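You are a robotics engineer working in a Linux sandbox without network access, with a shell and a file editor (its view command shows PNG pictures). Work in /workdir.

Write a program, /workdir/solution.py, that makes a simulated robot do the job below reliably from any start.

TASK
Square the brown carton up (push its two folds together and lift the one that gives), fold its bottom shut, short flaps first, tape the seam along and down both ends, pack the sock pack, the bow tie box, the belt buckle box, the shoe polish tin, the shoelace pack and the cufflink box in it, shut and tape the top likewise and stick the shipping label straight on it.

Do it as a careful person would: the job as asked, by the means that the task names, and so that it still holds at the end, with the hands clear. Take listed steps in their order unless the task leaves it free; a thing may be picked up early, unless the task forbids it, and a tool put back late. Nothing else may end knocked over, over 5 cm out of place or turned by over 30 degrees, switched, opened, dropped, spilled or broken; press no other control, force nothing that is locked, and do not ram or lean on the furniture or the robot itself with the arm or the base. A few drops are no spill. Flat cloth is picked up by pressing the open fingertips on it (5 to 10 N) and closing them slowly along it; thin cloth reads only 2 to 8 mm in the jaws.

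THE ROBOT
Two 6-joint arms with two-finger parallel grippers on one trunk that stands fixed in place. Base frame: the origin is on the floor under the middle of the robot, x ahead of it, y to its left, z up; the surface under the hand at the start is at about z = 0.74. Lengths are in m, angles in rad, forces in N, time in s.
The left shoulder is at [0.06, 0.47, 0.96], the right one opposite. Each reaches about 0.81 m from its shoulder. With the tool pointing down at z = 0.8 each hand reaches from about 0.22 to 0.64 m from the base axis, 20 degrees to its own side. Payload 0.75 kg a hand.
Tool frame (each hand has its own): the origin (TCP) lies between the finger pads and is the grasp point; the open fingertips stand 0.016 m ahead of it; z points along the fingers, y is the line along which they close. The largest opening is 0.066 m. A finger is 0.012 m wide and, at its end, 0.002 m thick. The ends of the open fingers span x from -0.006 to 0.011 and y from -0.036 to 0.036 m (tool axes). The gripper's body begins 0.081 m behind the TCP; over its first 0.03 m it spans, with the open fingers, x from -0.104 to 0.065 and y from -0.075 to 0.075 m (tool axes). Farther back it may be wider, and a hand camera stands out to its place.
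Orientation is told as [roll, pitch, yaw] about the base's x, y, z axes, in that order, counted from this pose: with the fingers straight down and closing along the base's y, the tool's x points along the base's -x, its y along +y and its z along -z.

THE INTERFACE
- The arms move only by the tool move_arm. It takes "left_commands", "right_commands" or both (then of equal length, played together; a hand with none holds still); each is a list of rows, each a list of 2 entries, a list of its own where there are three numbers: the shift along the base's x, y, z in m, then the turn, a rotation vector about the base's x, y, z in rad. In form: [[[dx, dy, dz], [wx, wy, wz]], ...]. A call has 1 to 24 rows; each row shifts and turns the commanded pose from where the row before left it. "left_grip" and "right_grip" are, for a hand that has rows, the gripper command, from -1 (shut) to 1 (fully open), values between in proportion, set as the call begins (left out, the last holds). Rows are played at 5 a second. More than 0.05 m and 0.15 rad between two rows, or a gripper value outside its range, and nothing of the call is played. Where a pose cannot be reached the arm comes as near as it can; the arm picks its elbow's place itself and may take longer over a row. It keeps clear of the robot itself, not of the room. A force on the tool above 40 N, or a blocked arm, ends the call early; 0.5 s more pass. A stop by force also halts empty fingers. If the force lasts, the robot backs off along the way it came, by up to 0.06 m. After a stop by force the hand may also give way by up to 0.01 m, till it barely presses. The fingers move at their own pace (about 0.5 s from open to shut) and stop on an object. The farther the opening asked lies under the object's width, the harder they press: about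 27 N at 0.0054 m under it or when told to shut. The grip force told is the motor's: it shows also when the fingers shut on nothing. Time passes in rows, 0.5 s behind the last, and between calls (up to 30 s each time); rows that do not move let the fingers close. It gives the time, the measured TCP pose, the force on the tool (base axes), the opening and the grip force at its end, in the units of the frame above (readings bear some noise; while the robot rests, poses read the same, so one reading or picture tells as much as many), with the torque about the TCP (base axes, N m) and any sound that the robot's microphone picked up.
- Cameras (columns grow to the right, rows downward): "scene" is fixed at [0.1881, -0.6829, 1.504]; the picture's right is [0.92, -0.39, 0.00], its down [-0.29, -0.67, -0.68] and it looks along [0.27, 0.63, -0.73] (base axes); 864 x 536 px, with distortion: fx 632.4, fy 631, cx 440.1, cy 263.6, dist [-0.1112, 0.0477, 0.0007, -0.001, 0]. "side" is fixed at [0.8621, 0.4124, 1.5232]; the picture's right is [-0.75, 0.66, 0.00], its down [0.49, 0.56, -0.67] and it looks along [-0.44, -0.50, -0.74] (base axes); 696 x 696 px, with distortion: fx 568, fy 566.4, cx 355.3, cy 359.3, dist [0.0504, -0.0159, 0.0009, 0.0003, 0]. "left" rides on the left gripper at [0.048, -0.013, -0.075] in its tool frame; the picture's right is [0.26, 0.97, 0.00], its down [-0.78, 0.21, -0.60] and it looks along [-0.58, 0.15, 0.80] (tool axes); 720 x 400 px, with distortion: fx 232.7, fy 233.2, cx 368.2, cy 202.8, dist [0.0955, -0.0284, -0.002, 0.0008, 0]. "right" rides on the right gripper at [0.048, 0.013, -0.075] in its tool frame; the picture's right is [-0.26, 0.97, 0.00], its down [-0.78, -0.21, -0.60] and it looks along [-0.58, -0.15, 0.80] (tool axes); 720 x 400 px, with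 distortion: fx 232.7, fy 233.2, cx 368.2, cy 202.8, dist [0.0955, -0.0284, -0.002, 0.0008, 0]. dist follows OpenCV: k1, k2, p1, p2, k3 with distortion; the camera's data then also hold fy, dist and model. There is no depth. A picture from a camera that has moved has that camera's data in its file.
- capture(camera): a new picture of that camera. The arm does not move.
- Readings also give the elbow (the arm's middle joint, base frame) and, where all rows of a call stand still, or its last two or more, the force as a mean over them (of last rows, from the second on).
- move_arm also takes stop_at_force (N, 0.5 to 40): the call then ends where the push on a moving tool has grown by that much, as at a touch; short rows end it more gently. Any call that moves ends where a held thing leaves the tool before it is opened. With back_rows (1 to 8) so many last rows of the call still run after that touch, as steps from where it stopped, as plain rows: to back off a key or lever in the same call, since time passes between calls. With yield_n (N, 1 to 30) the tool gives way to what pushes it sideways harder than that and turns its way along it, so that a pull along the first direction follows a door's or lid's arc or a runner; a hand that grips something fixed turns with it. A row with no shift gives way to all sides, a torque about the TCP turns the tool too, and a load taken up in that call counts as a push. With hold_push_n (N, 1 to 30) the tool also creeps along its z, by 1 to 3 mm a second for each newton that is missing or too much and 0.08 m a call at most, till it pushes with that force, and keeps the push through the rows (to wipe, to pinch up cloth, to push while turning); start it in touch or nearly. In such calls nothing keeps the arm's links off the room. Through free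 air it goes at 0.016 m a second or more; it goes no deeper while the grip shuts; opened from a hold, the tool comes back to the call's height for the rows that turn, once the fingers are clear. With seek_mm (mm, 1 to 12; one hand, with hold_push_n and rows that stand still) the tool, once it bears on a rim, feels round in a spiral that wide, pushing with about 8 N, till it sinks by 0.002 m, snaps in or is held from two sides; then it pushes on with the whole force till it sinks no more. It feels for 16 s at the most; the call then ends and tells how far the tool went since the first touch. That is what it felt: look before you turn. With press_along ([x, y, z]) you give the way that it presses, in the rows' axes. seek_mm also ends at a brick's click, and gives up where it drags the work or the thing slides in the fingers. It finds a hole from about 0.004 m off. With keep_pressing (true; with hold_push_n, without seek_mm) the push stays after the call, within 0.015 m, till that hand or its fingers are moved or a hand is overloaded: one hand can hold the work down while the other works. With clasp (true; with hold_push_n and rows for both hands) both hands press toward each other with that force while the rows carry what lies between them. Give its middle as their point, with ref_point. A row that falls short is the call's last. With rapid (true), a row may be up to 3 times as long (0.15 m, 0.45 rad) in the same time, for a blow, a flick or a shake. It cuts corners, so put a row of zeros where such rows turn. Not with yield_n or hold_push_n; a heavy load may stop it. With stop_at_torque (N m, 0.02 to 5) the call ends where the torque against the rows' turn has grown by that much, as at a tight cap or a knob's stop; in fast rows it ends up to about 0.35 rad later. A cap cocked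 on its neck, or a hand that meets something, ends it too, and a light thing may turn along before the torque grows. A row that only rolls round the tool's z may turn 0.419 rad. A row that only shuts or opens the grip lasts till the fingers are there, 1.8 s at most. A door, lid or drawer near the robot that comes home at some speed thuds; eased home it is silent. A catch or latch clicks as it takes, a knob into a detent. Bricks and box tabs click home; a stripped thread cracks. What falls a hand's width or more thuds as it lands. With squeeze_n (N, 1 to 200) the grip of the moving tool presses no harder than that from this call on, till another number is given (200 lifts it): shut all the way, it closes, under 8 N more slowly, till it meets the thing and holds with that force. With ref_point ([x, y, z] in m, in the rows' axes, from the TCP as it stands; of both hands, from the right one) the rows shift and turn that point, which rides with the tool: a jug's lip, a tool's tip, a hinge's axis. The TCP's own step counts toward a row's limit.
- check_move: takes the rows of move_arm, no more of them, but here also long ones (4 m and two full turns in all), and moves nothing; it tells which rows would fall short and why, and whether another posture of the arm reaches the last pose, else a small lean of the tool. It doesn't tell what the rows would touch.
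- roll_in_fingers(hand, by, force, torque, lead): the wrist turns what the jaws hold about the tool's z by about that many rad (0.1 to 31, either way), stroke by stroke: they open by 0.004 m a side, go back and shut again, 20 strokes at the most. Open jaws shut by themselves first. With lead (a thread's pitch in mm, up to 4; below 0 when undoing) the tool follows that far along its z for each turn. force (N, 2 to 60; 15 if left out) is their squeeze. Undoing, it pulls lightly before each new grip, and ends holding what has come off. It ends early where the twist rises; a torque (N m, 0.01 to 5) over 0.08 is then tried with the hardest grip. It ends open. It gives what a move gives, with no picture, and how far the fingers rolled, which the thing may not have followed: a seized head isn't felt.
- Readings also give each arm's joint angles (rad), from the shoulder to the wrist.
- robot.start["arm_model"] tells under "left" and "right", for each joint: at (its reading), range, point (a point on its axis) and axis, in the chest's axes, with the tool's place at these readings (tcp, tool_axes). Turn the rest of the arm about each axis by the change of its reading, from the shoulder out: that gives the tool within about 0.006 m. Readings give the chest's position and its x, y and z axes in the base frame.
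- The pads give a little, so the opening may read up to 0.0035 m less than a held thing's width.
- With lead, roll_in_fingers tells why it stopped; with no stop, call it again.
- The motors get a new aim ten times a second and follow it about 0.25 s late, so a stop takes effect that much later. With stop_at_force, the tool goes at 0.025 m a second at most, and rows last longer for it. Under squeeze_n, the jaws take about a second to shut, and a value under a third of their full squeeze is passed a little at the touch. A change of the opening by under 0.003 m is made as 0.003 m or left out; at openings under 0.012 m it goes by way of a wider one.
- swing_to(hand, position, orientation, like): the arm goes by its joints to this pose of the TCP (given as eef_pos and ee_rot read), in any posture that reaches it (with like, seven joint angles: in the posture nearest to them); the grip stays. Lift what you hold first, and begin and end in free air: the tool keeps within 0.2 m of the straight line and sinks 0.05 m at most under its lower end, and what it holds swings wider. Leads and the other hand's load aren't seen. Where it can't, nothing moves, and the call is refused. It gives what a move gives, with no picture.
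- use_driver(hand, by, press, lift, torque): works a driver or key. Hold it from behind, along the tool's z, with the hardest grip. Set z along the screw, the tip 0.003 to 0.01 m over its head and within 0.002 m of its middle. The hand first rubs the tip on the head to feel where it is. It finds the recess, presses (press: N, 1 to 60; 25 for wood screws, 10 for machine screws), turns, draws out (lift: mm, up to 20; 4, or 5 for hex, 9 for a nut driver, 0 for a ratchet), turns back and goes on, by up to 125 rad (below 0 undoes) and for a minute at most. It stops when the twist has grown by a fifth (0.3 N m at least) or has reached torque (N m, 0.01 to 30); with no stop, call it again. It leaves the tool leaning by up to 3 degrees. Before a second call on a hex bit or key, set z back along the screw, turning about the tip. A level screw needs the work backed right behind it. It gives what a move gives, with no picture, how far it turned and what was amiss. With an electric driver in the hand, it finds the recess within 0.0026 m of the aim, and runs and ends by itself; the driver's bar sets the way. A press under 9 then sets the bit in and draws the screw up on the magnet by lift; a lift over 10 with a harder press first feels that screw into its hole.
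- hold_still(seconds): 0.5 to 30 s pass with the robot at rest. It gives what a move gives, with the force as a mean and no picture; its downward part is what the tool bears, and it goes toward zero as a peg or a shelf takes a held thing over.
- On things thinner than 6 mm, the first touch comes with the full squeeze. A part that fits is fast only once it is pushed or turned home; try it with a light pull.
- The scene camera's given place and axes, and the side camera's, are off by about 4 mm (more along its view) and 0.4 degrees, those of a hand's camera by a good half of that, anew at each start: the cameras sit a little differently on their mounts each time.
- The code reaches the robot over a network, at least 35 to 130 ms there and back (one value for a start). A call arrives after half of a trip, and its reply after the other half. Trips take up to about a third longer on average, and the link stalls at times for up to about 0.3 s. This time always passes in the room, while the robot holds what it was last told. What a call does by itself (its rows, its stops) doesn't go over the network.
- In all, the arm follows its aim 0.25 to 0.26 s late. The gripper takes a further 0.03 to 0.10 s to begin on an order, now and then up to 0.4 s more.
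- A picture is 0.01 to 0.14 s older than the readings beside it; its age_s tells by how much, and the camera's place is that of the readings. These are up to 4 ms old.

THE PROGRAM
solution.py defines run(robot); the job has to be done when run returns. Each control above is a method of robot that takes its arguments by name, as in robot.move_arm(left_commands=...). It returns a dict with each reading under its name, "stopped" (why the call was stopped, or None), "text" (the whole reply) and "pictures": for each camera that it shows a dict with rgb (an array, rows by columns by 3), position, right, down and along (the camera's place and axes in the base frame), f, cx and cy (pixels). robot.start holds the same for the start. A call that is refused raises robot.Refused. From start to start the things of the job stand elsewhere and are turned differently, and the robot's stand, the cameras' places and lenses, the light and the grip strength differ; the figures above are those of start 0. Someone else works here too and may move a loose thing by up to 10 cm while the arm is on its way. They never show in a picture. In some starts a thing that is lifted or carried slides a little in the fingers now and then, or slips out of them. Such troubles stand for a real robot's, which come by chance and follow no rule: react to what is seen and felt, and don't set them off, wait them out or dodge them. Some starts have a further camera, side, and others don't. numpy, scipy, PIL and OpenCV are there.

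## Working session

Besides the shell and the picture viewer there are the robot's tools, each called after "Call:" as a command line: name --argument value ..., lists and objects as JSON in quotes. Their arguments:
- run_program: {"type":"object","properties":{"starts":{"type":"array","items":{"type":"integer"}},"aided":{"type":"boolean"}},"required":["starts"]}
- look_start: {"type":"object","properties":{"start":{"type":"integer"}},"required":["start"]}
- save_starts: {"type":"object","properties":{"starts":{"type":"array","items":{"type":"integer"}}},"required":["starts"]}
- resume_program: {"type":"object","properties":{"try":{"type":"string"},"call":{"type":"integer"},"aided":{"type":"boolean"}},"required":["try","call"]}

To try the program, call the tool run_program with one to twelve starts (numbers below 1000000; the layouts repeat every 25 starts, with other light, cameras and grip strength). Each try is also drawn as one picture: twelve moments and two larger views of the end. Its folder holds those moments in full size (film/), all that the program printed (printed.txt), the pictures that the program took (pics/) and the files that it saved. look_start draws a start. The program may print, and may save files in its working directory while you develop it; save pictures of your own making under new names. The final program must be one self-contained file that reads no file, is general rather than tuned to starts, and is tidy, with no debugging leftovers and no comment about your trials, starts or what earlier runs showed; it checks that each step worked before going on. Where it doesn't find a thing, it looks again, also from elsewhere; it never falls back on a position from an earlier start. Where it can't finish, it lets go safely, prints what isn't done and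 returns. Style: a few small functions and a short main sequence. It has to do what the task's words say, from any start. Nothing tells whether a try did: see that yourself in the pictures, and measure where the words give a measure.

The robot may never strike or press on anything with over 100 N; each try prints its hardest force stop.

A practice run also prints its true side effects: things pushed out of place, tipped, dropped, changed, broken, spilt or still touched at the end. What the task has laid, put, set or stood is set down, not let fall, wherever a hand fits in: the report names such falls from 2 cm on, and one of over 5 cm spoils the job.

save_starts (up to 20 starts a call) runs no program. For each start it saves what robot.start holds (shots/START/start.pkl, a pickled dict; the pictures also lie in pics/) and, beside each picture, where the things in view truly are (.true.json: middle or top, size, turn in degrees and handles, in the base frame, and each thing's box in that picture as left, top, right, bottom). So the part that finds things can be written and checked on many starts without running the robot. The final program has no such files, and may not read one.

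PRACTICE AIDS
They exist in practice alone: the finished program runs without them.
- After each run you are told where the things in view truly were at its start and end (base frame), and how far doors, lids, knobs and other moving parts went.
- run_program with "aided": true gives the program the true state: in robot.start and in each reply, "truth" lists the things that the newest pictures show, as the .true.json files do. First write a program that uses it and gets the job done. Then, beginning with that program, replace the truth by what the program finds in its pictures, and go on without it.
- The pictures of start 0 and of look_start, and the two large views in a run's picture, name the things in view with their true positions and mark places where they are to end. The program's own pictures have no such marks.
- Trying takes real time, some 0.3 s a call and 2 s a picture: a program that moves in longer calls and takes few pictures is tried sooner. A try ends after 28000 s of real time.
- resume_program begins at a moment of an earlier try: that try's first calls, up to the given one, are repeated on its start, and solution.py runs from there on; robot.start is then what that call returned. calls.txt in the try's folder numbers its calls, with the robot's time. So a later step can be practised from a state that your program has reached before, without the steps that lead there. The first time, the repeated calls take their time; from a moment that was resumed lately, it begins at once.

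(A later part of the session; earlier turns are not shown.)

Call:
run_program --starts '[109,126,104,105,108,110,111,114,115,116,119,121]' --aided true

```text
start 109: the program ran to its end; ended at 2600 s after 1368 calls; force stops 0; side effects: none; picture: runs/091_start109/film.png
truly, at the start (base frame, m): brown carton middle [0.574, -0.297, 0.742], turned -92.0 degrees; sock pack middle [0.342, -0.022, 0.759], turned -84.0 degrees; brown carton inside top [0.527, -0.295, 0.828], turned -92.0 degrees; bow tie box middle [0.387, -0.153, 0.753], turned -91.0 degrees; belt buckle box middle [0.445, 0.036, 0.752], turned -87.0 degrees; shoe polish tin middle [0.546, 0.01, 0.751], turned -94.0 degrees; shoelace pack middle [0.501, -0.094, 0.75], turned -156.0 degrees; cufflink box middle [0.31, 0.101, 0.755], turned 12.0 degrees; shipping label middle [0.64, -0.085, 0.815], turned -85.0 degrees; small sail middle [0.405, 0.131, 0.779], turned -90.0 degrees; brown carton left bottom flap middle [0.483, -0.258, 0.749], turned to 0.0 degrees (shut 90.0, open 0.0); brown carton front bottom flap middle [0.477, -0.293, 0.742], turned to 0.0 degrees (shut 90.0, open 0.0); small sail middle [0.405, 0.186, 0.779], turned -90.0 degrees; brown carton back bottom flap middle [0.471, -0.463, 0.752], turned to 0.0 degrees (shut 90.0, open 0.0); small sail middle [0.405, 0.241, 0.779], turned -90.0 degrees; sail stand middle [0.405, 0.185, 0.77], turned -90.0 degrees
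truly, at the end (base frame, m): brown carton middle [0.418, -0.003, 0.795], turned -40.0 degrees; sock pack middle [0.389, -0.044, 0.766], turned -38.0 degrees; brown carton inside top [0.362, -0.069, 0.748], turned -40.0 degrees; bow tie box middle [0.343, -0.099, 0.76], turned -49.0 degrees; belt buckle box middle [0.391, -0.045, 0.797], turned -36.0 degrees; shoe polish tin middle [0.388, -0.044, 0.82], turned -104.0 degrees; shoelace pack middle [0.339, -0.096, 0.783], turned 139.0 degrees; cufflink box middle [0.342, -0.097, 0.808], turned -39.0 degrees; shipping label middle [0.379, -0.031, 0.85], turned -129.0 degrees; large sail middle [0.405, 0.781, 0.784], turned -90.0 degrees; ship cabin middle [0.37, 0.665, 0.759], turned -82.0 degrees; sail stand middle [0.405, 0.835, 0.775], turned -90.0 degrees; lifeboat middle [0.355, 0.515, 0.748], turned -100.0 degrees
truly, parts that move: brown carton left bottom flap turns from 90 (shut) to 0 (open) degrees: 0 at the start, 0 to 151.2 on the way, 89.7 at the end; brown carton front bottom flap turns from 90 (shut) to 0 (open) degrees: 0 at the start, -38.9 to 90.3 on the way, 90 at the end; brown carton back bottom flap turns from 90 (shut) to 0 (open) degrees: 0 at the start, -44.2 to 90.3 on the way, 90 at the end; brown carton left wall turns from 90 (shut) to 0 (open) degrees: 2 at the start, 2 to 113.3 on the way, 88.9 at the end; brown carton right bottom flap turns from 90 (shut) to 0 (open) degrees: -0 at the start, -0 to 163.3 on the way, 89.7 at the end; brown carton back wall turns from 90 (shut) to 0 (open) degrees: 178 at the start, 45 to 178 on the way, 91.1 at the end; brown carton right wall turns from 90 (shut) to 0 (open) degrees: 2 at the start, 2 to 135 on the way, 88.9 at the end; brown carton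 right top flap turns from 90 (shut) to 0 (open) degrees: -0 at the start, -0 to 157.6 on the way, 92.4 at the end
done 12

start 126: the program ran to its end; ended at 1952 s after 1012 calls; force stops 0; side effects: none; picture: runs/091_start126/film.png
truly, at the start (base frame, m): brown carton middle [0.468, -0.1, 0.742], turned -65.0 degrees; sock pack middle [0.352, 0.13, 0.759], turned -177.0 degrees; brown carton inside top [0.425, -0.12, 0.828], turned -65.0 degrees; bow tie box middle [0.463, 0.122, 0.753], turned -141.0 degrees; belt buckle box middle [0.427, 0.224, 0.752], turned 52.0 degrees; shoe polish tin middle [0.511, 0.233, 0.751], turned -92.0 degrees; shoelace pack middle [0.561, 0.13, 0.75], turned -71.0 degrees; cufflink box middle [0.312, 0.27, 0.755], turned -97.0 degrees; shipping label middle [0.649, 0.141, 0.815], turned -82.0 degrees; brown carton left bottom flap middle [0.369, -0.108, 0.749], turned to 0.0 degrees (shut 90.0, open 0.0); brown carton front bottom flap middle [0.381, -0.141, 0.742], turned to 0.0 degrees (shut 90.0, open 0.0); brown carton left wall middle [0.453, -0.069, 0.749], turned to 2.0 degrees (shut 90.0, open 0.0); brown carton left top flap middle [0.537, -0.03, 0.749], turned to 0.0 degrees (shut 90.0, open 0.0); small sail middle [0.405, 0.331, 0.779], turned -90.0 degrees; brown carton front top flap middle [0.555, -0.06, 0.742], turned to 0.0 degrees (shut 90.0, open 0.0); brown carton back bottom flap middle [0.453, -0.295, 0.752], turned to 0.0 degrees (shut 90.0, open 0.0)
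truly, at the end (base frame, m): brown carton middle [0.429, -0.002, 0.795], turned -33.0 degrees; sock pack middle [0.401, -0.037, 0.766], turned -33.0 degrees; brown carton inside top [0.381, -0.074, 0.748], turned -33.0 degrees; bow tie box middle [0.358, -0.099, 0.759], turned -33.0 degrees; belt buckle box middle [0.405, -0.045, 0.797], turned -35.0 degrees; shoe polish tin middle [0.401, -0.044, 0.82], turned -71.0 degrees; shoelace pack middle [0.365, -0.101, 0.781], turned -36.0 degrees; cufflink box middle [0.369, -0.106, 0.806], turned 147.0 degrees; shipping label middle [0.406, -0.041, 0.85], turned -123.0 degrees; lifeboat middle [0.355, 0.715, 0.748], turned -100.0 degrees; ship cabin middle [0.37, 0.865, 0.759], turned -82.0 degrees; model cannon middle [0.356, 0.582, 0.751], turned -115.0 degrees; large sail middle [0.405, 0.981, 0.784], turned -90.0 degrees
truly, parts that move: brown carton left bottom flap turns from 90 (shut) to 0 (open) degrees: 0 at the start, 0 to 165.4 on the way, 89.7 at the end; brown carton front bottom flap turns from 90 (shut) to 0 (open) degrees: 0 at the start, -38.6 to 90.7 on the way, 90 at the end; brown carton left wall turns from 90 (shut) to 0 (open) degrees: 2 at the start, 2 to 135 on the way, 89.4 at the end; brown carton left top flap turns from 90 (shut) to 0 (open) degrees: 0 at the start, 0 to 162.1 on the way, 95.8 at the end; brown carton front top flap turns from 90 (shut) to 0 (open) degrees: 0 at the start, -44 to 90.6 on the way, 90.6 at the end; brown carton back bottom flap turns from 90 (shut) to 0 (open) degrees: 0 at the start, -43.5 to 90.7 on the way, 90 at the end; brown carton back wall turns from 90 (shut) to 0 (open) degrees: 178 at the start, 45 to 178 on the way, 90.6 at the end; brown carton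 right bottom flap turns from 90 (shut) to 0 (open) degrees: -0 at the start, -0 to 160.2 on the way, 89.7 at the end
done 12

start 104: the program ran to its end; ended at 1392 s after 693 calls; force stops 0; side effects: none; picture: runs/091_start104/film.png
truly, at the start (base frame, m): sock pack middle [0.299, -0.048, 0.759], turned -53.0 degrees; brown carton inside top [0.452, -0.153, 0.828], turned -108.0 degrees; bow tie box middle [0.384, 0.064, 0.753], turned -101.0 degrees; belt buckle box middle [0.379, 0.183, 0.752], turned 97.0 degrees; shoe polish tin middle [0.48, 0.191, 0.751], turned -98.0 degrees; shoelace pack middle [0.517, 0.055, 0.75], turned -98.0 degrees; cufflink box middle [0.286, 0.1, 0.755], turned -173.0 degrees; shipping label middle [0.635, 0.119, 0.815], turned -75.0 degrees; small sail middle [0.355, 0.281, 0.779], turned -90.0 degrees; small sail middle [0.355, 0.336, 0.779], turned -90.0 degrees; topmast middle [0.49, 0.255, 0.783], turned -70.0 degrees; sail stand middle [0.355, 0.335, 0.77], turned -90.0 degrees; small sail middle [0.355, 0.391, 0.779], turned -90.0 degrees; topmast middle [0.49, 0.315, 0.783], turned -80.0 degrees; brown carton front bottom flap middle [0.405, -0.138, 0.742], turned to 0.0 degrees (shut 90.0, open 0.0); brown carton back bottom flap middle [0.353, -0.3, 0.752], turned to 0.0 degrees (shut 90.0, open 0.0)
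truly, at the end (base frame, m): brown carton middle [0.435, -0.012, 0.795], turned -35.0 degrees; sock pack middle [0.278, 0.211, 0.759], turned 30.0 degrees; bow tie box middle [0.653, 0.262, 0.753], turned -103.0 degrees; belt buckle box middle [0.379, 0.183, 0.752], turned 97.0 degrees; shoe polish tin middle [0.48, 0.191, 0.751], turned -98.0 degrees; shoelace pack middle [0.51, 0.088, 0.75], turned -40.0 degrees; cufflink box middle [0.286, 0.1, 0.755], turned -173.0 degrees; shipping label middle [0.635, 0.119, 0.815], turned -75.0 degrees; ship cabin middle [0.32, 0.815, 0.759], turned -82.0 degrees; lifeboat middle [0.305, 0.665, 0.748], turned -100.0 degrees; large sail middle [0.355, 0.931, 0.784], turned -90.0 degrees; model cannon middle [0.306, 0.532, 0.751], turned -115.0 degrees; sail stand middle [0.355, 0.985, 0.775], turned -90.0 degrees; ship hull middle [0.5, 0.645, 0.791], turned -90.0 degrees
truly, parts that move: brown carton front bottom flap turns from 90 (shut) to 0 (open) degrees: 0 at the start, -39.3 to 90.7 on the way, 90.4 at the end; brown carton back bottom flap turns from 90 (shut) to 0 (open) degrees: 0 at the start, -43.2 to 90.6 on the way, 90.2 at the end; brown carton left bottom flap turns from 90 (shut) to 0 (open) degrees: 0 at the start, 0 to 161.4 on the way, 92.4 at the end; brown carton right bottom flap turns from 90 (shut) to 0 (open) degrees: -0 at the start, -0 to 161.4 on the way, 93.1 at the end; brown carton back wall turns from 90 (shut) to 0 (open) degrees: 178 at the start, 45 to 178 on the way, 90.6 at the end; brown carton right wall turns from 90 (shut) to 0 (open) degrees: 2 at the start, 2 to 135 on the way, 89.4 at the end; brown carton back top flap turns from 90 (shut) to 0 (open) degrees: 0 at the start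, -37.5 to 1.1 on the way, -16.3 at the end; brown carton right top flap turns from 90 (shut) to 0 (open) degrees: -0 at the start, -0 to -0 on the way, 0 at the end
FAILED 9 pack the goods Trouble('there is no room to grasp the bow tie box')

start 105: the program ran to its end; ended at 2233 s after 1142 calls; force stops 0; side effects: none; picture: runs/091_start105/film.png
truly, at the start (base frame, m): brown carton middle [0.422, -0.145, 0.742], turned -72.0 degrees; sock pack middle [0.306, 0.055, 0.759], turned 84.0 degrees; brown carton inside top [0.377, -0.16, 0.828], turned -72.0 degrees; bow tie box middle [0.394, 0.072, 0.753], turned -105.0 degrees; belt buckle box middle [0.588, 0.01, 0.752], turned -174.0 degrees; shoe polish tin middle [0.523, 0.125, 0.751], turned -113.0 degrees; shoelace pack middle [0.486, 0.044, 0.75], turned -160.0 degrees; cufflink box middle [0.348, 0.176, 0.755], turned 146.0 degrees; shipping label middle [0.62, 0.139, 0.815], turned -93.0 degrees; brown carton back bottom flap middle [0.382, -0.337, 0.752], turned to 0.0 degrees (shut 90.0, open 0.0); brown carton back wall middle [0.474, -0.307, 0.752], turned to 178.0 degrees (shut 90.0, open 0.0); small sail middle [0.355, 0.281, 0.779], turned -90.0 degrees; brown carton right bottom flap middle [0.397, -0.369, 0.745], turned to -0.0 degrees (shut 90.0, open 0.0); brown carton right wall middle [0.485, -0.341, 0.745], turned to 2.0 degrees (shut 90.0, open 0.0); brown carton front bottom flap middle [0.33, -0.175, 0.742], turned to 0.0 degrees (shut 90.0, open 0.0); brown carton left bottom flap middle [0.323, -0.14, 0.749], turned to 0.0 degrees (shut 90.0, open 0.0)
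truly, at the end (base frame, m): brown carton middle [0.431, -0.007, 0.795], turned -33.0 degrees; sock pack middle [0.402, -0.044, 0.766], turned 148.0 degrees; brown carton inside top [0.383, -0.08, 0.748], turned -33.0 degrees; bow tie box middle [0.362, -0.108, 0.76], turned -34.0 degrees; belt buckle box middle [0.409, -0.052, 0.797], turned 147.0 degrees; shoe polish tin middle [0.402, -0.049, 0.82], turned -121.0 degrees; shoelace pack middle [0.369, -0.109, 0.783], turned 155.0 degrees; cufflink box middle [0.366, -0.109, 0.808], turned 58.0 degrees; shipping label middle [0.409, -0.046, 0.85], turned -123.0 degrees; ship cabin middle [0.32, 0.815, 0.759], turned -82.0 degrees; lifeboat middle [0.305, 0.665, 0.748], turned -100.0 degrees; large sail middle [0.355, 0.931, 0.784], turned -90.0 degrees; model cannon middle [0.306, 0.532, 0.751], turned -115.0 degrees; sail stand middle [0.355, 0.985, 0.775], turned -90.0 degrees; ship hull middle [0.5, 0.645, 0.791], turned -90.0 degrees
truly, parts that move: brown carton back bottom flap turns from 90 (shut) to 0 (open) degrees: 0 at the start, -42.2 to 90.6 on the way, 90 at the end; brown carton back wall turns from 90 (shut) to 0 (open) degrees: 178 at the start, 45 to 178 on the way, 90.4 at the end; brown carton right bottom flap turns from 90 (shut) to 0 (open) degrees: -0 at the start, -0 to 162.2 on the way, 89.8 at the end; brown carton right wall turns from 90 (shut) to 0 (open) degrees: 2 at the start, 2 to 135 on the way, 89.6 at the end; brown carton front bottom flap turns from 90 (shut) to 0 (open) degrees: 0 at the start, -37 to 90.6 on the way, 90 at the end; brown carton left bottom flap turns from 90 (shut) to 0 (open) degrees: 0 at the start, 0 to 156.8 on the way, 89.7 at the end; brown carton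 back top flap turns from 90 (shut) to 0 (open) degrees: 0 at the start, -37.5 to 90.6 on the way, 90.1 at the end; brown carton right top flap turns from 90 (shut) to 0 (open) degrees: -0 at the start, -0 to 160.9 on the way, 95.2 at the end
done 12

start 108: the program ran to its end; ended at 2113 s after 1082 calls; force stops 0; side effects: none; picture: runs/091_start108/film.png
truly, at the start (base frame, m): brown carton middle [0.43, -0.135, 0.742], turned -90.0 degrees; sock pack middle [0.305, 0.07, 0.759], turned -87.0 degrees; brown carton inside top [0.383, -0.135, 0.828], turned -90.0 degrees; bow tie box middle [0.4, 0.062, 0.753], turned 86.0 degrees; belt buckle box middle [0.394, 0.2, 0.752], turned 141.0 degrees; shoe polish tin middle [0.473, 0.175, 0.751], turned -90.0 degrees; shoelace pack middle [0.49, 0.057, 0.75], turned 12.0 degrees; cufflink box middle [0.304, 0.198, 0.755], turned 100.0 degrees; shipping label middle [0.59, 0.125, 0.815], turned -90.0 degrees; brown carton front bottom flap middle [0.334, -0.135, 0.742], turned to 0.0 degrees (shut 90.0, open 0.0); brown carton left bottom flap middle [0.338, -0.1, 0.749], turned to 0.0 degrees (shut 90.0, open 0.0); brown carton left wall middle [0.43, -0.1, 0.749], turned to 2.0 degrees (shut 90.0, open 0.0); brown carton back bottom flap middle [0.334, -0.305, 0.752], turned to 0.0 degrees (shut 90.0, open 0.0); brown carton back wall middle [0.43, -0.305, 0.752], turned to 178.0 degrees (shut 90.0, open 0.0); brown carton left top flap middle [0.522, -0.1, 0.749], turned to 0.0 degrees (shut 90.0, open 0.0); brown carton front top flap middle [0.526, -0.135, 0.742], turned to 0.0 degrees (shut 90.0, open 0.0)
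truly, at the end (base frame, m): brown carton middle [0.426, -0.008, 0.795], turned -33.0 degrees; sock pack middle [0.401, -0.045, 0.766], turned 147.0 degrees; brown carton inside top [0.379, -0.08, 0.748], turned -33.0 degrees; bow tie box middle [0.358, -0.104, 0.76], turned -24.0 degrees; belt buckle box middle [0.402, -0.053, 0.797], turned 136.0 degrees; shoe polish tin middle [0.397, -0.05, 0.82], turned -155.0 degrees; shoelace pack middle [0.358, -0.106, 0.783], turned -35.0 degrees; cufflink box middle [0.36, -0.11, 0.808], turned 56.0 degrees; shipping label middle [0.405, -0.045, 0.85], turned -123.0 degrees; ship cabin middle [0.32, 0.815, 0.759], turned -82.0 degrees; lifeboat middle [0.305, 0.665, 0.748], turned -100.0 degrees; large sail middle [0.355, 0.931, 0.784], turned -90.0 degrees; model cannon middle [0.306, 0.532, 0.751], turned -115.0 degrees; sail stand middle [0.355, 0.985, 0.775], turned -90.0 degrees
truly, parts that move: brown carton front bottom flap turns from 90 (shut) to 0 (open) degrees: 0 at the start, -36.9 to 90.8 on the way, 90 at the end; brown carton left bottom flap turns from 90 (shut) to 0 (open) degrees: 0 at the start, 0 to 165 on the way, 89.7 at the end; brown carton left wall turns from 90 (shut) to 0 (open) degrees: 2 at the start, 2 to 135 on the way, 90.5 at the end; brown carton back bottom flap turns from 90 (shut) to 0 (open) degrees: 0 at the start, -48.4 to 90.7 on the way, 90 at the end; brown carton back wall turns from 90 (shut) to 0 (open) degrees: 178 at the start, 45 to 178 on the way, 89.5 at the end; brown carton left top flap turns from 90 (shut) to 0 (open) degrees: 0 at the start, 0 to 158.8 on the way, 93.9 at the end; brown carton front top flap turns from 90 (shut) to 0 (open) degrees: 0 at the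 start, -42.6 to 90.5 on the way, 90.5 at the end; brown carton right wall turns from 90 (shut) to 0 (open) degrees: 2 at the start, 2 to 135 on the way, 90.5 at the end
done 12

start 110: the program ran to its end; ended at 2162 s after 1133 calls; force stops 0; side effects: none; picture: runs/091_start110/film.png
truly, at the start (base frame, m): brown carton middle [0.418, -0.131, 0.742], turned -93.0 degrees; sock pack middle [0.353, 0.123, 0.759], turned -84.0 degrees; brown carton inside top [0.371, -0.129, 0.828], turned -93.0 degrees; bow tie box middle [0.464, 0.084, 0.753], turned -84.0 degrees; belt buckle box middle [0.437, 0.25, 0.752], turned 15.0 degrees; shoe polish tin middle [0.574, 0.196, 0.751], turned -96.0 degrees; shoelace pack middle [0.575, 0.038, 0.75], turned -111.0 degrees; cufflink box middle [0.343, 0.215, 0.755], turned -107.0 degrees; shipping label middle [0.673, 0.154, 0.815], turned -85.0 degrees; small sail middle [0.405, 0.331, 0.779], turned -90.0 degrees; small sail middle [0.405, 0.386, 0.779], turned -90.0 degrees; topmast middle [0.54, 0.305, 0.783], turned -70.0 degrees; brown carton left bottom flap middle [0.327, -0.092, 0.749], turned to 0.0 degrees (shut 90.0, open 0.0); sail stand middle [0.405, 0.385, 0.77], turned -90.0 degrees; brown carton front bottom flap middle [0.322, -0.127, 0.742], turned to 0.0 degrees (shut 90.0, open 0.0); topmast middle [0.54, 0.365, 0.783], turned -80.0 degrees
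truly, at the end (base frame, m): brown carton middle [0.435, -0.002, 0.795], turned -33.0 degrees; sock pack middle [0.411, -0.047, 0.766], turned 147.0 degrees; brown carton inside top [0.388, -0.075, 0.748], turned -33.0 degrees; bow tie box middle [0.369, -0.106, 0.76], turned -34.0 degrees; belt buckle box middle [0.41, -0.047, 0.797], turned 154.0 degrees; shoe polish tin middle [0.407, -0.046, 0.82], turned -97.0 degrees; shoelace pack middle [0.37, -0.105, 0.783], turned 147.0 degrees; cufflink box middle [0.372, -0.108, 0.808], turned 149.0 degrees; shipping label middle [0.411, -0.045, 0.85], turned -124.0 degrees; lifeboat middle [0.355, 0.715, 0.748], turned -100.0 degrees; ship cabin middle [0.37, 0.865, 0.759], turned -82.0 degrees; model cannon middle [0.356, 0.582, 0.751], turned -115.0 degrees
truly, parts that move: brown carton left bottom flap turns from 90 (shut) to 0 (open) degrees: 0 at the start, 0 to 147.4 on the way, 89.7 at the end; brown carton front bottom flap turns from 90 (shut) to 0 (open) degrees: 0 at the start, -38.1 to 90.5 on the way, 90 at the end; brown carton left wall turns from 90 (shut) to 0 (open) degrees: 2 at the start, 2 to 94.8 on the way, 89.5 at the end; brown carton back bottom flap turns from 90 (shut) to 0 (open) degrees: 0 at the start, -42.4 to 90.5 on the way, 90 at the end; brown carton left top flap turns from 90 (shut) to 0 (open) degrees: 0 at the start, 0 to 142 on the way, 90.7 at the end; brown carton back wall turns from 90 (shut) to 0 (open) degrees: 178 at the start, 45 to 178 on the way, 90.5 at the end; brown carton right wall turns from 90 (shut) to 0 (open) degrees: 2 at the start, 2 to 135 on the way, 89.5 at the end; brown carton right bottom flap turns from 90 (shut) to 0 (open) degrees: -0 at the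 start, -0 to 161.7 on the way, 89.7 at the end
done 12

start 111: the program ran to its end; ended at 2005 s after 1064 calls; force stops 0; side effects: none; picture: runs/091_start111/film.png
truly, at the start (base frame, m): brown carton middle [0.48, -0.085, 0.742], turned -90.0 degrees; sock pack middle [0.356, 0.097, 0.759], turned 85.0 degrees; brown carton inside top [0.433, -0.085, 0.828], turned -90.0 degrees; bow tie box middle [0.44, 0.12, 0.753], turned -92.0 degrees; belt buckle box middle [0.44, 0.227, 0.752], turned -87.0 degrees; shoe polish tin middle [0.507, 0.178, 0.751], turned -87.0 degrees; shoelace pack middle [0.61, 0.275, 0.75], turned 0.0 degrees; cufflink box middle [0.318, 0.214, 0.755], turned 92.0 degrees; shipping label middle [0.64, 0.175, 0.815], turned -90.0 degrees; small sail middle [0.405, 0.331, 0.779], turned -90.0 degrees; brown carton front bottom flap middle [0.384, -0.085, 0.742], turned to 0.0 degrees (shut 90.0, open 0.0); brown carton left bottom flap middle [0.388, -0.05, 0.749], turned to 0.0 degrees (shut 90.0, open 0.0); small sail middle [0.405, 0.386, 0.779], turned -90.0 degrees; brown carton back bottom flap middle [0.384, -0.255, 0.752], turned to 0.0 degrees (shut 90.0, open 0.0); brown carton left wall middle [0.48, -0.05, 0.749], turned to 2.0 degrees (shut 90.0, open 0.0); small sail middle [0.405, 0.441, 0.779], turned -90.0 degrees
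truly, at the end (base frame, m): brown carton middle [0.428, 0.004, 0.795], turned -34.0 degrees; sock pack middle [0.402, -0.035, 0.766], turned 147.0 degrees; brown carton inside top [0.38, -0.068, 0.748], turned -34.0 degrees; bow tie box middle [0.365, -0.094, 0.76], turned -34.0 degrees; belt buckle box middle [0.389, -0.028, 0.797], turned 147.0 degrees; shoe polish tin middle [0.399, -0.034, 0.82], turned -30.0 degrees; shoelace pack middle [0.368, -0.096, 0.783], turned -29.0 degrees; cufflink box middle [0.357, -0.09, 0.808], turned -123.0 degrees; shipping label middle [0.403, -0.034, 0.85], turned -123.0 degrees; lifeboat middle [0.355, 0.715, 0.748], turned -100.0 degrees; ship cabin middle [0.37, 0.865, 0.759], turned -82.0 degrees; model cannon middle [0.356, 0.582, 0.751], turned -115.0 degrees; large sail middle [0.405, 0.981, 0.784], turned -90.0 degrees
truly, parts that move: brown carton front bottom flap turns from 90 (shut) to 0 (open) degrees: 0 at the start, -38.2 to 90.7 on the way, 90 at the end; brown carton left bottom flap turns from 90 (shut) to 0 (open) degrees: 0 at the start, 0 to 160.6 on the way, 89.7 at the end; brown carton back bottom flap turns from 90 (shut) to 0 (open) degrees: 0 at the start, -42.5 to 90.7 on the way, 90 at the end; brown carton left wall turns from 90 (shut) to 0 (open) degrees: 2 at the start, 2 to 94.6 on the way, 90 at the end; brown carton right bottom flap turns from 90 (shut) to 0 (open) degrees: -0 at the start, -0 to 163.6 on the way, 89.7 at the end; brown carton back wall turns from 90 (shut) to 0 (open) degrees: 178 at the start, 45 to 178 on the way, 90 at the end; brown carton right wall turns from 90 (shut) to 0 (open) degrees: 2 at the start, 2 to 135 on the way, 90 at the end; brown carton back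 top flap turns from 90 (shut) to 0 (open) degrees: 0 at the start, -37.6 to 90.6 on the way, 90.1 at the end
done 12

start 114: the program ran to its end; ended at 2259 s after 1155 calls; force stops 0; side effects: none; picture: runs/091_start114/film.png
truly, at the start (base frame, m): brown carton middle [0.48, -0.135, 0.742], turned -90.0 degrees; sock pack middle [0.355, 0.07, 0.759], turned -87.0 degrees; brown carton inside top [0.433, -0.135, 0.828], turned -90.0 degrees; bow tie box middle [0.441, 0.099, 0.753], turned 5.0 degrees; belt buckle box middle [0.51, 0.193, 0.752], turned -94.0 degrees; shoe polish tin middle [0.312, 0.247, 0.751], turned -89.0 degrees; shoelace pack middle [0.446, 0.033, 0.75], turned -7.0 degrees; cufflink box middle [0.543, 0.098, 0.755], turned 154.0 degrees; shipping label middle [0.64, 0.125, 0.815], turned -90.0 degrees; small sail middle [0.405, 0.282, 0.779], turned -90.0 degrees; brown carton left bottom flap middle [0.388, -0.1, 0.749], turned to 0.0 degrees (shut 90.0, open 0.0); small sail middle [0.405, 0.337, 0.779], turned -90.0 degrees; brown carton front bottom flap middle [0.384, -0.135, 0.742], turned to 0.0 degrees (shut 90.0, open 0.0); topmast middle [0.54, 0.255, 0.783], turned -70.0 degrees; brown carton left wall middle [0.48, -0.1, 0.749], turned to 2.0 degrees (shut 90.0, open 0.0); sail stand middle [0.405, 0.335, 0.77], turned -90.0 degrees
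truly, at the end (base frame, m): brown carton middle [0.426, -0.007, 0.795], turned -32.0 degrees; sock pack middle [0.395, -0.049, 0.766], turned -32.0 degrees; brown carton inside top [0.379, -0.08, 0.748], turned -32.0 degrees; bow tie box middle [0.355, -0.108, 0.76], turned 140.0 degrees; belt buckle box middle [0.399, -0.048, 0.797], turned -34.0 degrees; shoe polish tin middle [0.395, -0.048, 0.82], turned 177.0 degrees; shoelace pack middle [0.362, -0.11, 0.783], turned -33.0 degrees; cufflink box middle [0.359, -0.112, 0.808], turned 143.0 degrees; shipping label middle [0.401, -0.046, 0.85], turned -122.0 degrees; ship cabin middle [0.37, 0.815, 0.759], turned -82.0 degrees; lifeboat middle [0.355, 0.665, 0.748], turned -100.0 degrees; large sail middle [0.405, 0.932, 0.784], turned -90.0 degrees; model cannon middle [0.356, 0.532, 0.751], turned -115.0 degrees
truly, parts that move: brown carton left bottom flap turns from 90 (shut) to 0 (open) degrees: 0 at the start, 0 to 163 on the way, 89.7 at the end; brown carton front bottom flap turns from 90 (shut) to 0 (open) degrees: 0 at the start, -37.9 to 90.7 on the way, 90 at the end; brown carton left wall turns from 90 (shut) to 0 (open) degrees: 2 at the start, 2 to 135 on the way, 90.6 at the end; brown carton back bottom flap turns from 90 (shut) to 0 (open) degrees: 0 at the start, -42.7 to 90.6 on the way, 90 at the end; brown carton right bottom flap turns from 90 (shut) to 0 (open) degrees: -0 at the start, -0 to 160.3 on the way, 89.8 at the end; brown carton back wall turns from 90 (shut) to 0 (open) degrees: 178 at the start, 45 to 178 on the way, 89.4 at the end; brown carton right wall turns from 90 (shut) to 0 (open) degrees: 2 at the start, 2 to 135 on the way, 90.6 at the end; brown carton back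 top flap turns from 90 (shut) to 0 (open) degrees: 0 at the start, -37 to 90.5 on the way, 90 at the end
done 12

start 115: the program ran to its end; ended at 266 s after 112 calls; force stops 0; side effects: none; picture: runs/091_start115/film.png
truly, at the start (base frame, m): brown carton middle [0.368, -0.096, 0.742], turned -77.0 degrees; sock pack middle [0.302, 0.104, 0.759], turned 171.0 degrees; brown carton inside top [0.323, -0.106, 0.828], turned -77.0 degrees; bow tie box middle [0.39, 0.122, 0.753], turned -88.0 degrees; belt buckle box middle [0.391, 0.226, 0.752], turned -105.0 degrees; shoe polish tin middle [0.479, 0.17, 0.751], turned -17.0 degrees; shoelace pack middle [0.545, 0.075, 0.75], turned 17.0 degrees; cufflink box middle [0.299, 0.234, 0.755], turned 126.0 degrees; shipping label middle [0.587, 0.196, 0.815], turned -99.0 degrees; small sail middle [0.355, 0.331, 0.779], turned -90.0 degrees; brown carton left bottom flap middle [0.271, -0.082, 0.749], turned to 0.0 degrees (shut 90.0, open 0.0); brown carton front bottom flap middle [0.274, -0.117, 0.742], turned to 0.0 degrees (shut 90.0, open 0.0); brown carton left wall middle [0.361, -0.062, 0.749], turned to 2.0 degrees (shut 90.0, open 0.0); small sail middle [0.355, 0.386, 0.779], turned -90.0 degrees; topmast middle [0.49, 0.305, 0.783], turned -70.0 degrees; brown carton back bottom flap middle [0.312, -0.283, 0.752], turned to 0.0 degrees (shut 90.0, open 0.0)
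truly, at the end (base frame, m): brown carton middle [0.368, -0.096, 0.742], turned -77.0 degrees; sock pack middle [0.302, 0.104, 0.759], turned 171.0 degrees; brown carton inside top [0.323, -0.106, 0.828], turned -77.0 degrees; bow tie box middle [0.39, 0.122, 0.753], turned -88.0 degrees; belt buckle box middle [0.391, 0.226, 0.752], turned -105.0 degrees; shoe polish tin middle [0.479, 0.17, 0.751], turned -17.0 degrees; shoelace pack middle [0.545, 0.075, 0.75], turned 17.0 degrees; cufflink box middle [0.299, 0.234, 0.755], turned 126.0 degrees; shipping label middle [0.587, 0.196, 0.815], turned -99.0 degrees; ship cabin middle [0.32, 0.865, 0.759], turned -82.0 degrees; model cannon middle [0.306, 0.582, 0.751], turned -115.0 degrees; large sail middle [0.355, 0.981, 0.784], turned -90.0 degrees; ship hull middle [0.5, 0.695, 0.791], turned -90.0 degrees
truly, parts that move: brown carton left bottom flap turns from 90 (shut) to 0 (open) degrees: 0 at the start, 0 to 0 on the way, 0 at the end; brown carton front bottom flap turns from 90 (shut) to 0 (open) degrees: 0 at the start, 0 to 0 on the way, 0 at the end; brown carton left wall turns from 90 (shut) to 0 (open) degrees: 2 at the start, 2 to 2 on the way, 2 at the end; brown carton back bottom flap turns from 90 (shut) to 0 (open) degrees: 0 at the start, 0 to 0 on the way, 0 at the end; brown carton left top flap turns from 90 (shut) to 0 (open) degrees: 0 at the start, 0 to 0 on the way, 0 at the end; brown carton back wall turns from 90 (shut) to 0 (open) degrees: 178 at the start, 178 to 178 on the way, 178 at the end; brown carton back top flap turns from 90 (shut) to 0 (open) degrees: 0 at the start, 0 to 0 on the way, 0 at the end; brown carton front top flap turns from 90 (shut) to 0 (open) degrees: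 0 at the start, 0 to 0 on the way, 0 at the end
FAILED 0 find the things KeyError('scene')

start 116: the program ran to its end; ended at 2148 s after 1163 calls; force stops 0; side effects: none; picture: runs/091_start116/film.png
truly, at the start (base frame, m): brown carton middle [0.494, -0.139, 0.742], turned -85.0 degrees; sock pack middle [0.298, -0.032, 0.759], turned -97.0 degrees; brown carton inside top [0.447, -0.143, 0.828], turned -85.0 degrees; bow tie box middle [0.393, 0.075, 0.753], turned -97.0 degrees; belt buckle box middle [0.387, 0.19, 0.752], turned -93.0 degrees; shoe polish tin middle [0.461, 0.173, 0.751], turned -83.0 degrees; shoelace pack middle [0.501, 0.043, 0.75], turned -88.0 degrees; cufflink box middle [0.294, 0.176, 0.755], turned -76.0 degrees; shipping label middle [0.584, 0.16, 0.815], turned -77.0 degrees; small sail middle [0.355, 0.281, 0.779], turned -90.0 degrees; brown carton left bottom flap middle [0.399, -0.112, 0.749], turned to 0.0 degrees (shut 90.0, open 0.0); brown carton front bottom flap middle [0.398, -0.147, 0.742], turned to 0.0 degrees (shut 90.0, open 0.0); small sail middle [0.355, 0.336, 0.779], turned -90.0 degrees; brown carton left wall middle [0.491, -0.104, 0.749], turned to 2.0 degrees (shut 90.0, open 0.0); topmast middle [0.49, 0.255, 0.783], turned -70.0 degrees; brown carton back bottom flap middle [0.412, -0.317, 0.752], turned to 0.0 degrees (shut 90.0, open 0.0)
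truly, at the end (base frame, m): brown carton middle [0.436, 0.008, 0.795], turned -33.0 degrees; sock pack middle [0.412, -0.039, 0.766], turned -39.0 degrees; brown carton inside top [0.388, -0.064, 0.748], turned -33.0 degrees; bow tie box middle [0.369, -0.094, 0.76], turned -24.0 degrees; belt buckle box middle [0.407, -0.035, 0.797], turned -26.0 degrees; shoe polish tin middle [0.409, -0.036, 0.82], turned -149.0 degrees; shoelace pack middle [0.369, -0.095, 0.783], turned -34.0 degrees; cufflink box middle [0.368, -0.092, 0.808], turned -124.0 degrees; shipping label middle [0.415, -0.031, 0.85], turned -124.0 degrees; ship cabin middle [0.32, 0.815, 0.759], turned -82.0 degrees; lifeboat middle [0.305, 0.665, 0.748], turned -100.0 degrees; large sail middle [0.355, 0.931, 0.784], turned -90.0 degrees; model cannon middle [0.306, 0.532, 0.751], turned -115.0 degrees; sail stand middle [0.355, 0.985, 0.775], turned -90.0 degrees
truly, parts that move: brown carton left bottom flap turns from 90 (shut) to 0 (open) degrees: 0 at the start, 0 to 159.9 on the way, 89.7 at the end; brown carton front bottom flap turns from 90 (shut) to 0 (open) degrees: 0 at the start, -38.1 to 90.6 on the way, 90 at the end; brown carton left wall turns from 90 (shut) to 0 (open) degrees: 2 at the start, 2 to 135 on the way, 90.1 at the end; brown carton back bottom flap turns from 90 (shut) to 0 (open) degrees: 0 at the start, -42.4 to 90.6 on the way, 90 at the end; brown carton right bottom flap turns from 90 (shut) to 0 (open) degrees: -0 at the start, -0 to 161.6 on the way, 89.9 at the end; brown carton back wall turns from 90 (shut) to 0 (open) degrees: 178 at the start, 45 to 178 on the way, 89.9 at the end; brown carton right wall turns from 90 (shut) to 0 (open) degrees: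 2 at the start, 2 to 135 on the way, 90.1 at the end; brown carton back top flap turns from 90 (shut) to 0 (open) degrees: 0 at the start, -41.2 to 90.6 on the way, 90.1 at the end
done 12

start 119: the program ran to its end; ended at 3897 s after 1997 calls; force stops 0; side effects: none; picture: runs/091_start119/film.png
truly, at the start (base frame, m): sock pack middle [0.355, 0.02, 0.759], turned -87.0 degrees; brown carton inside top [0.49, -0.214, 0.828], turned -93.0 degrees; bow tie box middle [0.44, 0.02, 0.753], turned -92.0 degrees; belt buckle box middle [0.44, 0.127, 0.752], turned -87.0 degrees; shoe polish tin middle [0.544, 0.137, 0.751], turned -33.0 degrees; shoelace pack middle [0.518, 0.02, 0.75], turned -86.0 degrees; cufflink box middle [0.313, 0.129, 0.755], turned 163.0 degrees; shipping label middle [0.64, 0.075, 0.815], turned -90.0 degrees; brown carton front bottom flap middle [0.441, -0.211, 0.742], turned to 0.0 degrees (shut 90.0, open 0.0); brown carton back bottom flap middle [0.432, -0.381, 0.752], turned to 0.0 degrees (shut 90.0, open 0.0); brown carton left bottom flap middle [0.447, -0.176, 0.749], turned to 0.0 degrees (shut 90.0, open 0.0); small sail middle [0.405, 0.231, 0.779], turned -90.0 degrees; brown carton back wall middle [0.528, -0.386, 0.752], turned to 178.0 degrees (shut 90.0, open 0.0); brown carton left wall middle [0.539, -0.181, 0.749], turned to 2.0 degrees (shut 90.0, open 0.0); small sail middle [0.405, 0.286, 0.779], turned -90.0 degrees; brown carton right wall middle [0.526, -0.421, 0.745], turned to 2.0 degrees (shut 90.0, open 0.0)
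truly, at the end (base frame, m): brown carton middle [0.314, -0.141, 0.879], turned -38.0 degrees; sock pack middle [0.315, 0.337, 0.759], turned 52.0 degrees; brown carton inside top [0.367, -0.072, 0.926], turned -38.0 degrees; bow tie box middle [0.646, 0.227, 0.753], turned -42.0 degrees; belt buckle box middle [0.44, 0.127, 0.752], turned -87.0 degrees; shoe polish tin middle [0.544, 0.137, 0.751], turned -33.0 degrees; shoelace pack middle [0.313, 0.221, 0.75], turned 36.0 degrees; cufflink box middle [0.313, 0.129, 0.755], turned 163.0 degrees; shipping label middle [0.64, 0.075, 0.815], turned -90.0 degrees; ship cabin middle [0.37, 0.765, 0.759], turned -82.0 degrees; large sail middle [0.405, 0.881, 0.784], turned -90.0 degrees; lifeboat middle [0.355, 0.615, 0.748], turned -100.0 degrees; sail stand middle [0.405, 0.935, 0.775], turned -90.0 degrees
truly, parts that move: brown carton front bottom flap turns from 90 (shut) to 0 (open) degrees: 0 at the start, -39.3 to 90.7 on the way, 90.6 at the end; brown carton back bottom flap turns from 90 (shut) to 0 (open) degrees: 0 at the start, -42.5 to 90.7 on the way, 90.5 at the end; brown carton left bottom flap turns from 90 (shut) to 0 (open) degrees: 0 at the start, 0 to 155.1 on the way, 95 at the end; brown carton back wall turns from 90 (shut) to 0 (open) degrees: 178 at the start, 45 to 178 on the way, 89.8 at the end; brown carton left wall turns from 90 (shut) to 0 (open) degrees: 2 at the start, 2 to 135 on the way, 90.2 at the end; brown carton right wall turns from 90 (shut) to 0 (open) degrees: 2 at the start, 2 to 135 on the way, 90.2 at the end; brown carton front top flap turns from 90 (shut) to 0 (open) degrees: 0 at the start, -0.2 to 2.6 on the way, 0.8 at the end; brown carton back top flap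 turns from 90 (shut) to 0 (open) degrees: 0 at the start, -0.8 to 1.5 on the way, 1.5 at the end
FAILED 5 tape the bottom Trouble('the tape does not cover the seam and both ends')

start 121: the program ran to its end; ended at 2095 s after 1107 calls; force stops 0; side effects: none; picture: runs/091_start121/film.png
truly, at the start (base frame, m): brown carton middle [0.431, -0.093, 0.742], turned -87.0 degrees; sock pack middle [0.293, 0.097, 0.759], turned -100.0 degrees; brown carton inside top [0.384, -0.095, 0.828], turned -87.0 degrees; bow tie box middle [0.39, 0.114, 0.753], turned -89.0 degrees; belt buckle box middle [0.376, 0.227, 0.752], turned -101.0 degrees; shoe polish tin middle [0.463, 0.222, 0.751], turned -121.0 degrees; shoelace pack middle [0.492, 0.114, 0.75], turned -88.0 degrees; cufflink box middle [0.298, 0.201, 0.755], turned -76.0 degrees; shipping label middle [0.589, 0.131, 0.815], turned -61.0 degrees; small sail middle [0.355, 0.331, 0.779], turned -90.0 degrees; small sail middle [0.355, 0.386, 0.779], turned -90.0 degrees; brown carton left bottom flap middle [0.337, -0.063, 0.749], turned to 0.0 degrees (shut 90.0, open 0.0); brown carton front bottom flap middle [0.335, -0.098, 0.742], turned to 0.0 degrees (shut 90.0, open 0.0); topmast middle [0.49, 0.305, 0.783], turned -70.0 degrees; brown carton left wall middle [0.429, -0.058, 0.749], turned to 2.0 degrees (shut 90.0, open 0.0); brown carton back bottom flap middle [0.344, -0.267, 0.752], turned to 0.0 degrees (shut 90.0, open 0.0)
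truly, at the end (base frame, m): brown carton middle [0.436, -0.01, 0.795], turned -34.0 degrees; sock pack middle [0.409, -0.055, 0.766], turned 142.0 degrees; brown carton inside top [0.387, -0.081, 0.748], turned -34.0 degrees; bow tie box middle [0.366, -0.114, 0.76], turned -35.0 degrees; belt buckle box middle [0.412, -0.055, 0.797], turned 156.0 degrees; shoe polish tin middle [0.409, -0.054, 0.82], turned 119.0 degrees; shoelace pack middle [0.369, -0.113, 0.783], turned 145.0 degrees; cufflink box middle [0.371, -0.113, 0.808], turned -124.0 degrees; shipping label middle [0.418, -0.049, 0.85], turned -122.0 degrees; lifeboat middle [0.305, 0.715, 0.748], turned -100.0 degrees; ship cabin middle [0.32, 0.865, 0.759], turned -82.0 degrees; model cannon middle [0.306, 0.582, 0.751], turned -115.0 degrees; large sail middle [0.355, 0.981, 0.784], turned -90.0 degrees; ship hull middle [0.5, 0.695, 0.791], turned -90.0 degrees; small sail middle [0.355, 0.441, 0.779], turned -90.0 degrees; sail stand middle [0.355, 1.035, 0.775], turned -90.0 degrees
truly, parts that move: brown carton left bottom flap turns from 90 (shut) to 0 (open) degrees: 0 at the start, 0 to 157.4 on the way, 89.7 at the end; brown carton front bottom flap turns from 90 (shut) to 0 (open) degrees: 0 at the start, -38.2 to 90.6 on the way, 90 at the end; brown carton left wall turns from 90 (shut) to 0 (open) degrees: 2 at the start, 2 to 135 on the way, 89.6 at the end; brown carton back bottom flap turns from 90 (shut) to 0 (open) degrees: 0 at the start, -42.7 to 90.6 on the way, 90 at the end; brown carton back wall turns from 90 (shut) to 0 (open) degrees: 178 at the start, 45 to 178 on the way, 90.4 at the end; brown carton right bottom flap turns from 90 (shut) to 0 (open) degrees: -0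 at the start, -0 to 161.7 on the way, 89.9 at the end; brown carton right wall turns from 90 (shut) to 0 (open) degrees: 2 at the start, 2 to 135 on the way, 89.6 at the end; brown carton back top flap turns from 90 (shut) to 0 (open) degrees: 0 at the start, -38.1 to 90.6 on the way, 90.1 at the end
done 12
```

```bash
cd /workdir && ./sm 091
```

```text
== runs/091_start104 G=24.0
 [0@0] [1@71] PU PU PU SL SL [2@229] [3@260] [4@301] [5@387] seat0.26 snap g3 g0 [6@520] [7@562] [8@593] [9@629] 
  T644 'there is no room to grasp the bow tie box' pack>stow>make_way
  
  T662 'there is no room to grasp the bow tie box' pack>stow>make_way
  
  T676 'there is no room to grasp the bow tie box' pack>stow>make_way
  
  T693 'there is no room to grasp the bow tie box' pack>stow>make_way
 
== runs/091_start105 G=24.9
 [0@0] [1@71] PU PU PU SL FR PU [2@234] [3@298] [4@336] [5@422] seat0.24 snap g3 g0 [6@548] [7@591] [8@621] [9@657] [10@826] [11@910] seat0.24 snap snap snap g3 g0 [12@1037] skew1.25
== runs/091_start108 G=25.4
 [0@0] [1@71] PU PU PU [2@195] [3@228] [4@266] [5@352] seat0.24 snap g3 g0 [6@474] [7@516] [8@549] [9@585] SL FR [10@768] [11@852] seat0.28 snap snap snap g0 [12@970] ref skew0.66
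== runs/091_start109 G=33.3
 [0@0] [1@71] PU PU PU PU PU SL FR PU PU SL SL SL SL SL [2@405] [3@465] [4@541] [5@627] seat0.12 snap g3 g0 [6@752] [7@795] oor811 [8@829] [9@867] [10@1039] [11@1124] seat0.28 snap snap snap snap g3 g0 [12@1252] MO skew1.94
== runs/091_start110 G=32.4
 [0@0] [1@71] PU PU SL FR PA PU [2@240] [3@273] [4@311] [5@397] seat0.25 snap g3 g0 [6@521] [7@563] [8@594] [9@632] [10@801] [11@886] seat0.24 snap snap snap snap g4 g1 g1 g0 [12@1023] skew0.58
== runs/091_start111 G=22.0
 [0@0] [1@71] PU PU [2@164] [3@195] [4@234] [5@320] seat0.22 snap g3 g0 [6@448] [7@492] [8@523] [9@560] SL FR MO MO [10@744] [11@827] seat0.22 snap snap g3 g0 [12@955] ref skew0.87
== runs/091_start114 G=22.2
 [0@0] [1@71] PU PU SL gives!152 SL gives!198 SL [2@276] [3@306] [4@346] [5@432] seat0.25 snap g3 g0 [6@557] [7@599] [8@630] [9@668] [10@842] [11@926] seat0.30 snap snap g3 g0 [12@1052] skew0.34
== runs/091_start115 G=0.2
 [0@0] lost:cal39 lost:cal74 lost:cal109 
  T109 'the flat carton was not found' survey>get_bearings
  
  T112 'scene' survey>get_bearings
 
== runs/091_start116 G=33.0
 [0@0] [1@72] PU PU PU SL [2@210] [3@242] [4@282] [5@368] seat0.13 snap g3 g0 [6@497] [7@540] [8@570] [9@610] SL FR PU [10@837] [11@922] seat0.08 snap snap snap snap g3 g0 [12@1052] ref skew0.25
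== runs/091_start119 G=33.5
 [0@0] [1@73] PU PU PU SL SL gives!204 [2@263] [3@293] [4@331] [5@417] seat0.24 snap g3 g3 g3 g3 g3 seat0.05 snap g3 g3 g3 g2 g2 seat0.24 snap g3 g3 g3 g2 g2 
  T834 'the tape does not cover the seam and both ends' tape
  seat0.02 snap snap g3 g3 g3 g2 g2 seat0.13 snap g3 g3 g3 g3 g3 seat0.07 snap g3 g3 g3 g2 g2 
  T1298 'the tape does not cover the seam and both ends' tape
  seat0.16 roll_up!1377 snap g3 g3 g3 g2 g2 seat0.08 roll_up!1487 snap g3 g3 g3 g3 g3 seat0.02 roll_up!1597 snap g3 g3 g3 g3 g3 
  T1652 'the tape does not cover the seam and both ends' tape
  seat0.24 roll_up!1719 snap g3 g3 g3 g2 g2 seat0.12 roll_up!1832 snap g3 g3 g3 g2 g2 seat0.28 roll_up!1938 snap g3 g3 g3 g3 g3 
  T1997 'the tape does not cover the seam and both ends' tape
 
== runs/091_start121 G=31.1
 [0@0] [1@71] SL FR PU PU PU [2@206] [3@236] [4@273] [5@359] slip382 seat0.24 snap g3 g0 [6@503] [7@545] [8@576] [9@614] slip720 [10@787] [11@871] seat0.16 snap snap snap g3 g0 [12@1000] skew3.23
== runs/091_start126 G=32.9
 [0@0] [1@71] [2@116] [3@150] [4@188] [5@273] seat0.07 snap g2 g0 [6@398] [7@441] [8@472] [9@511] SL FR [10@690] [11@774] seat0.11 snap snap snap g3 g0 [12@902] ref skew1.35
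```

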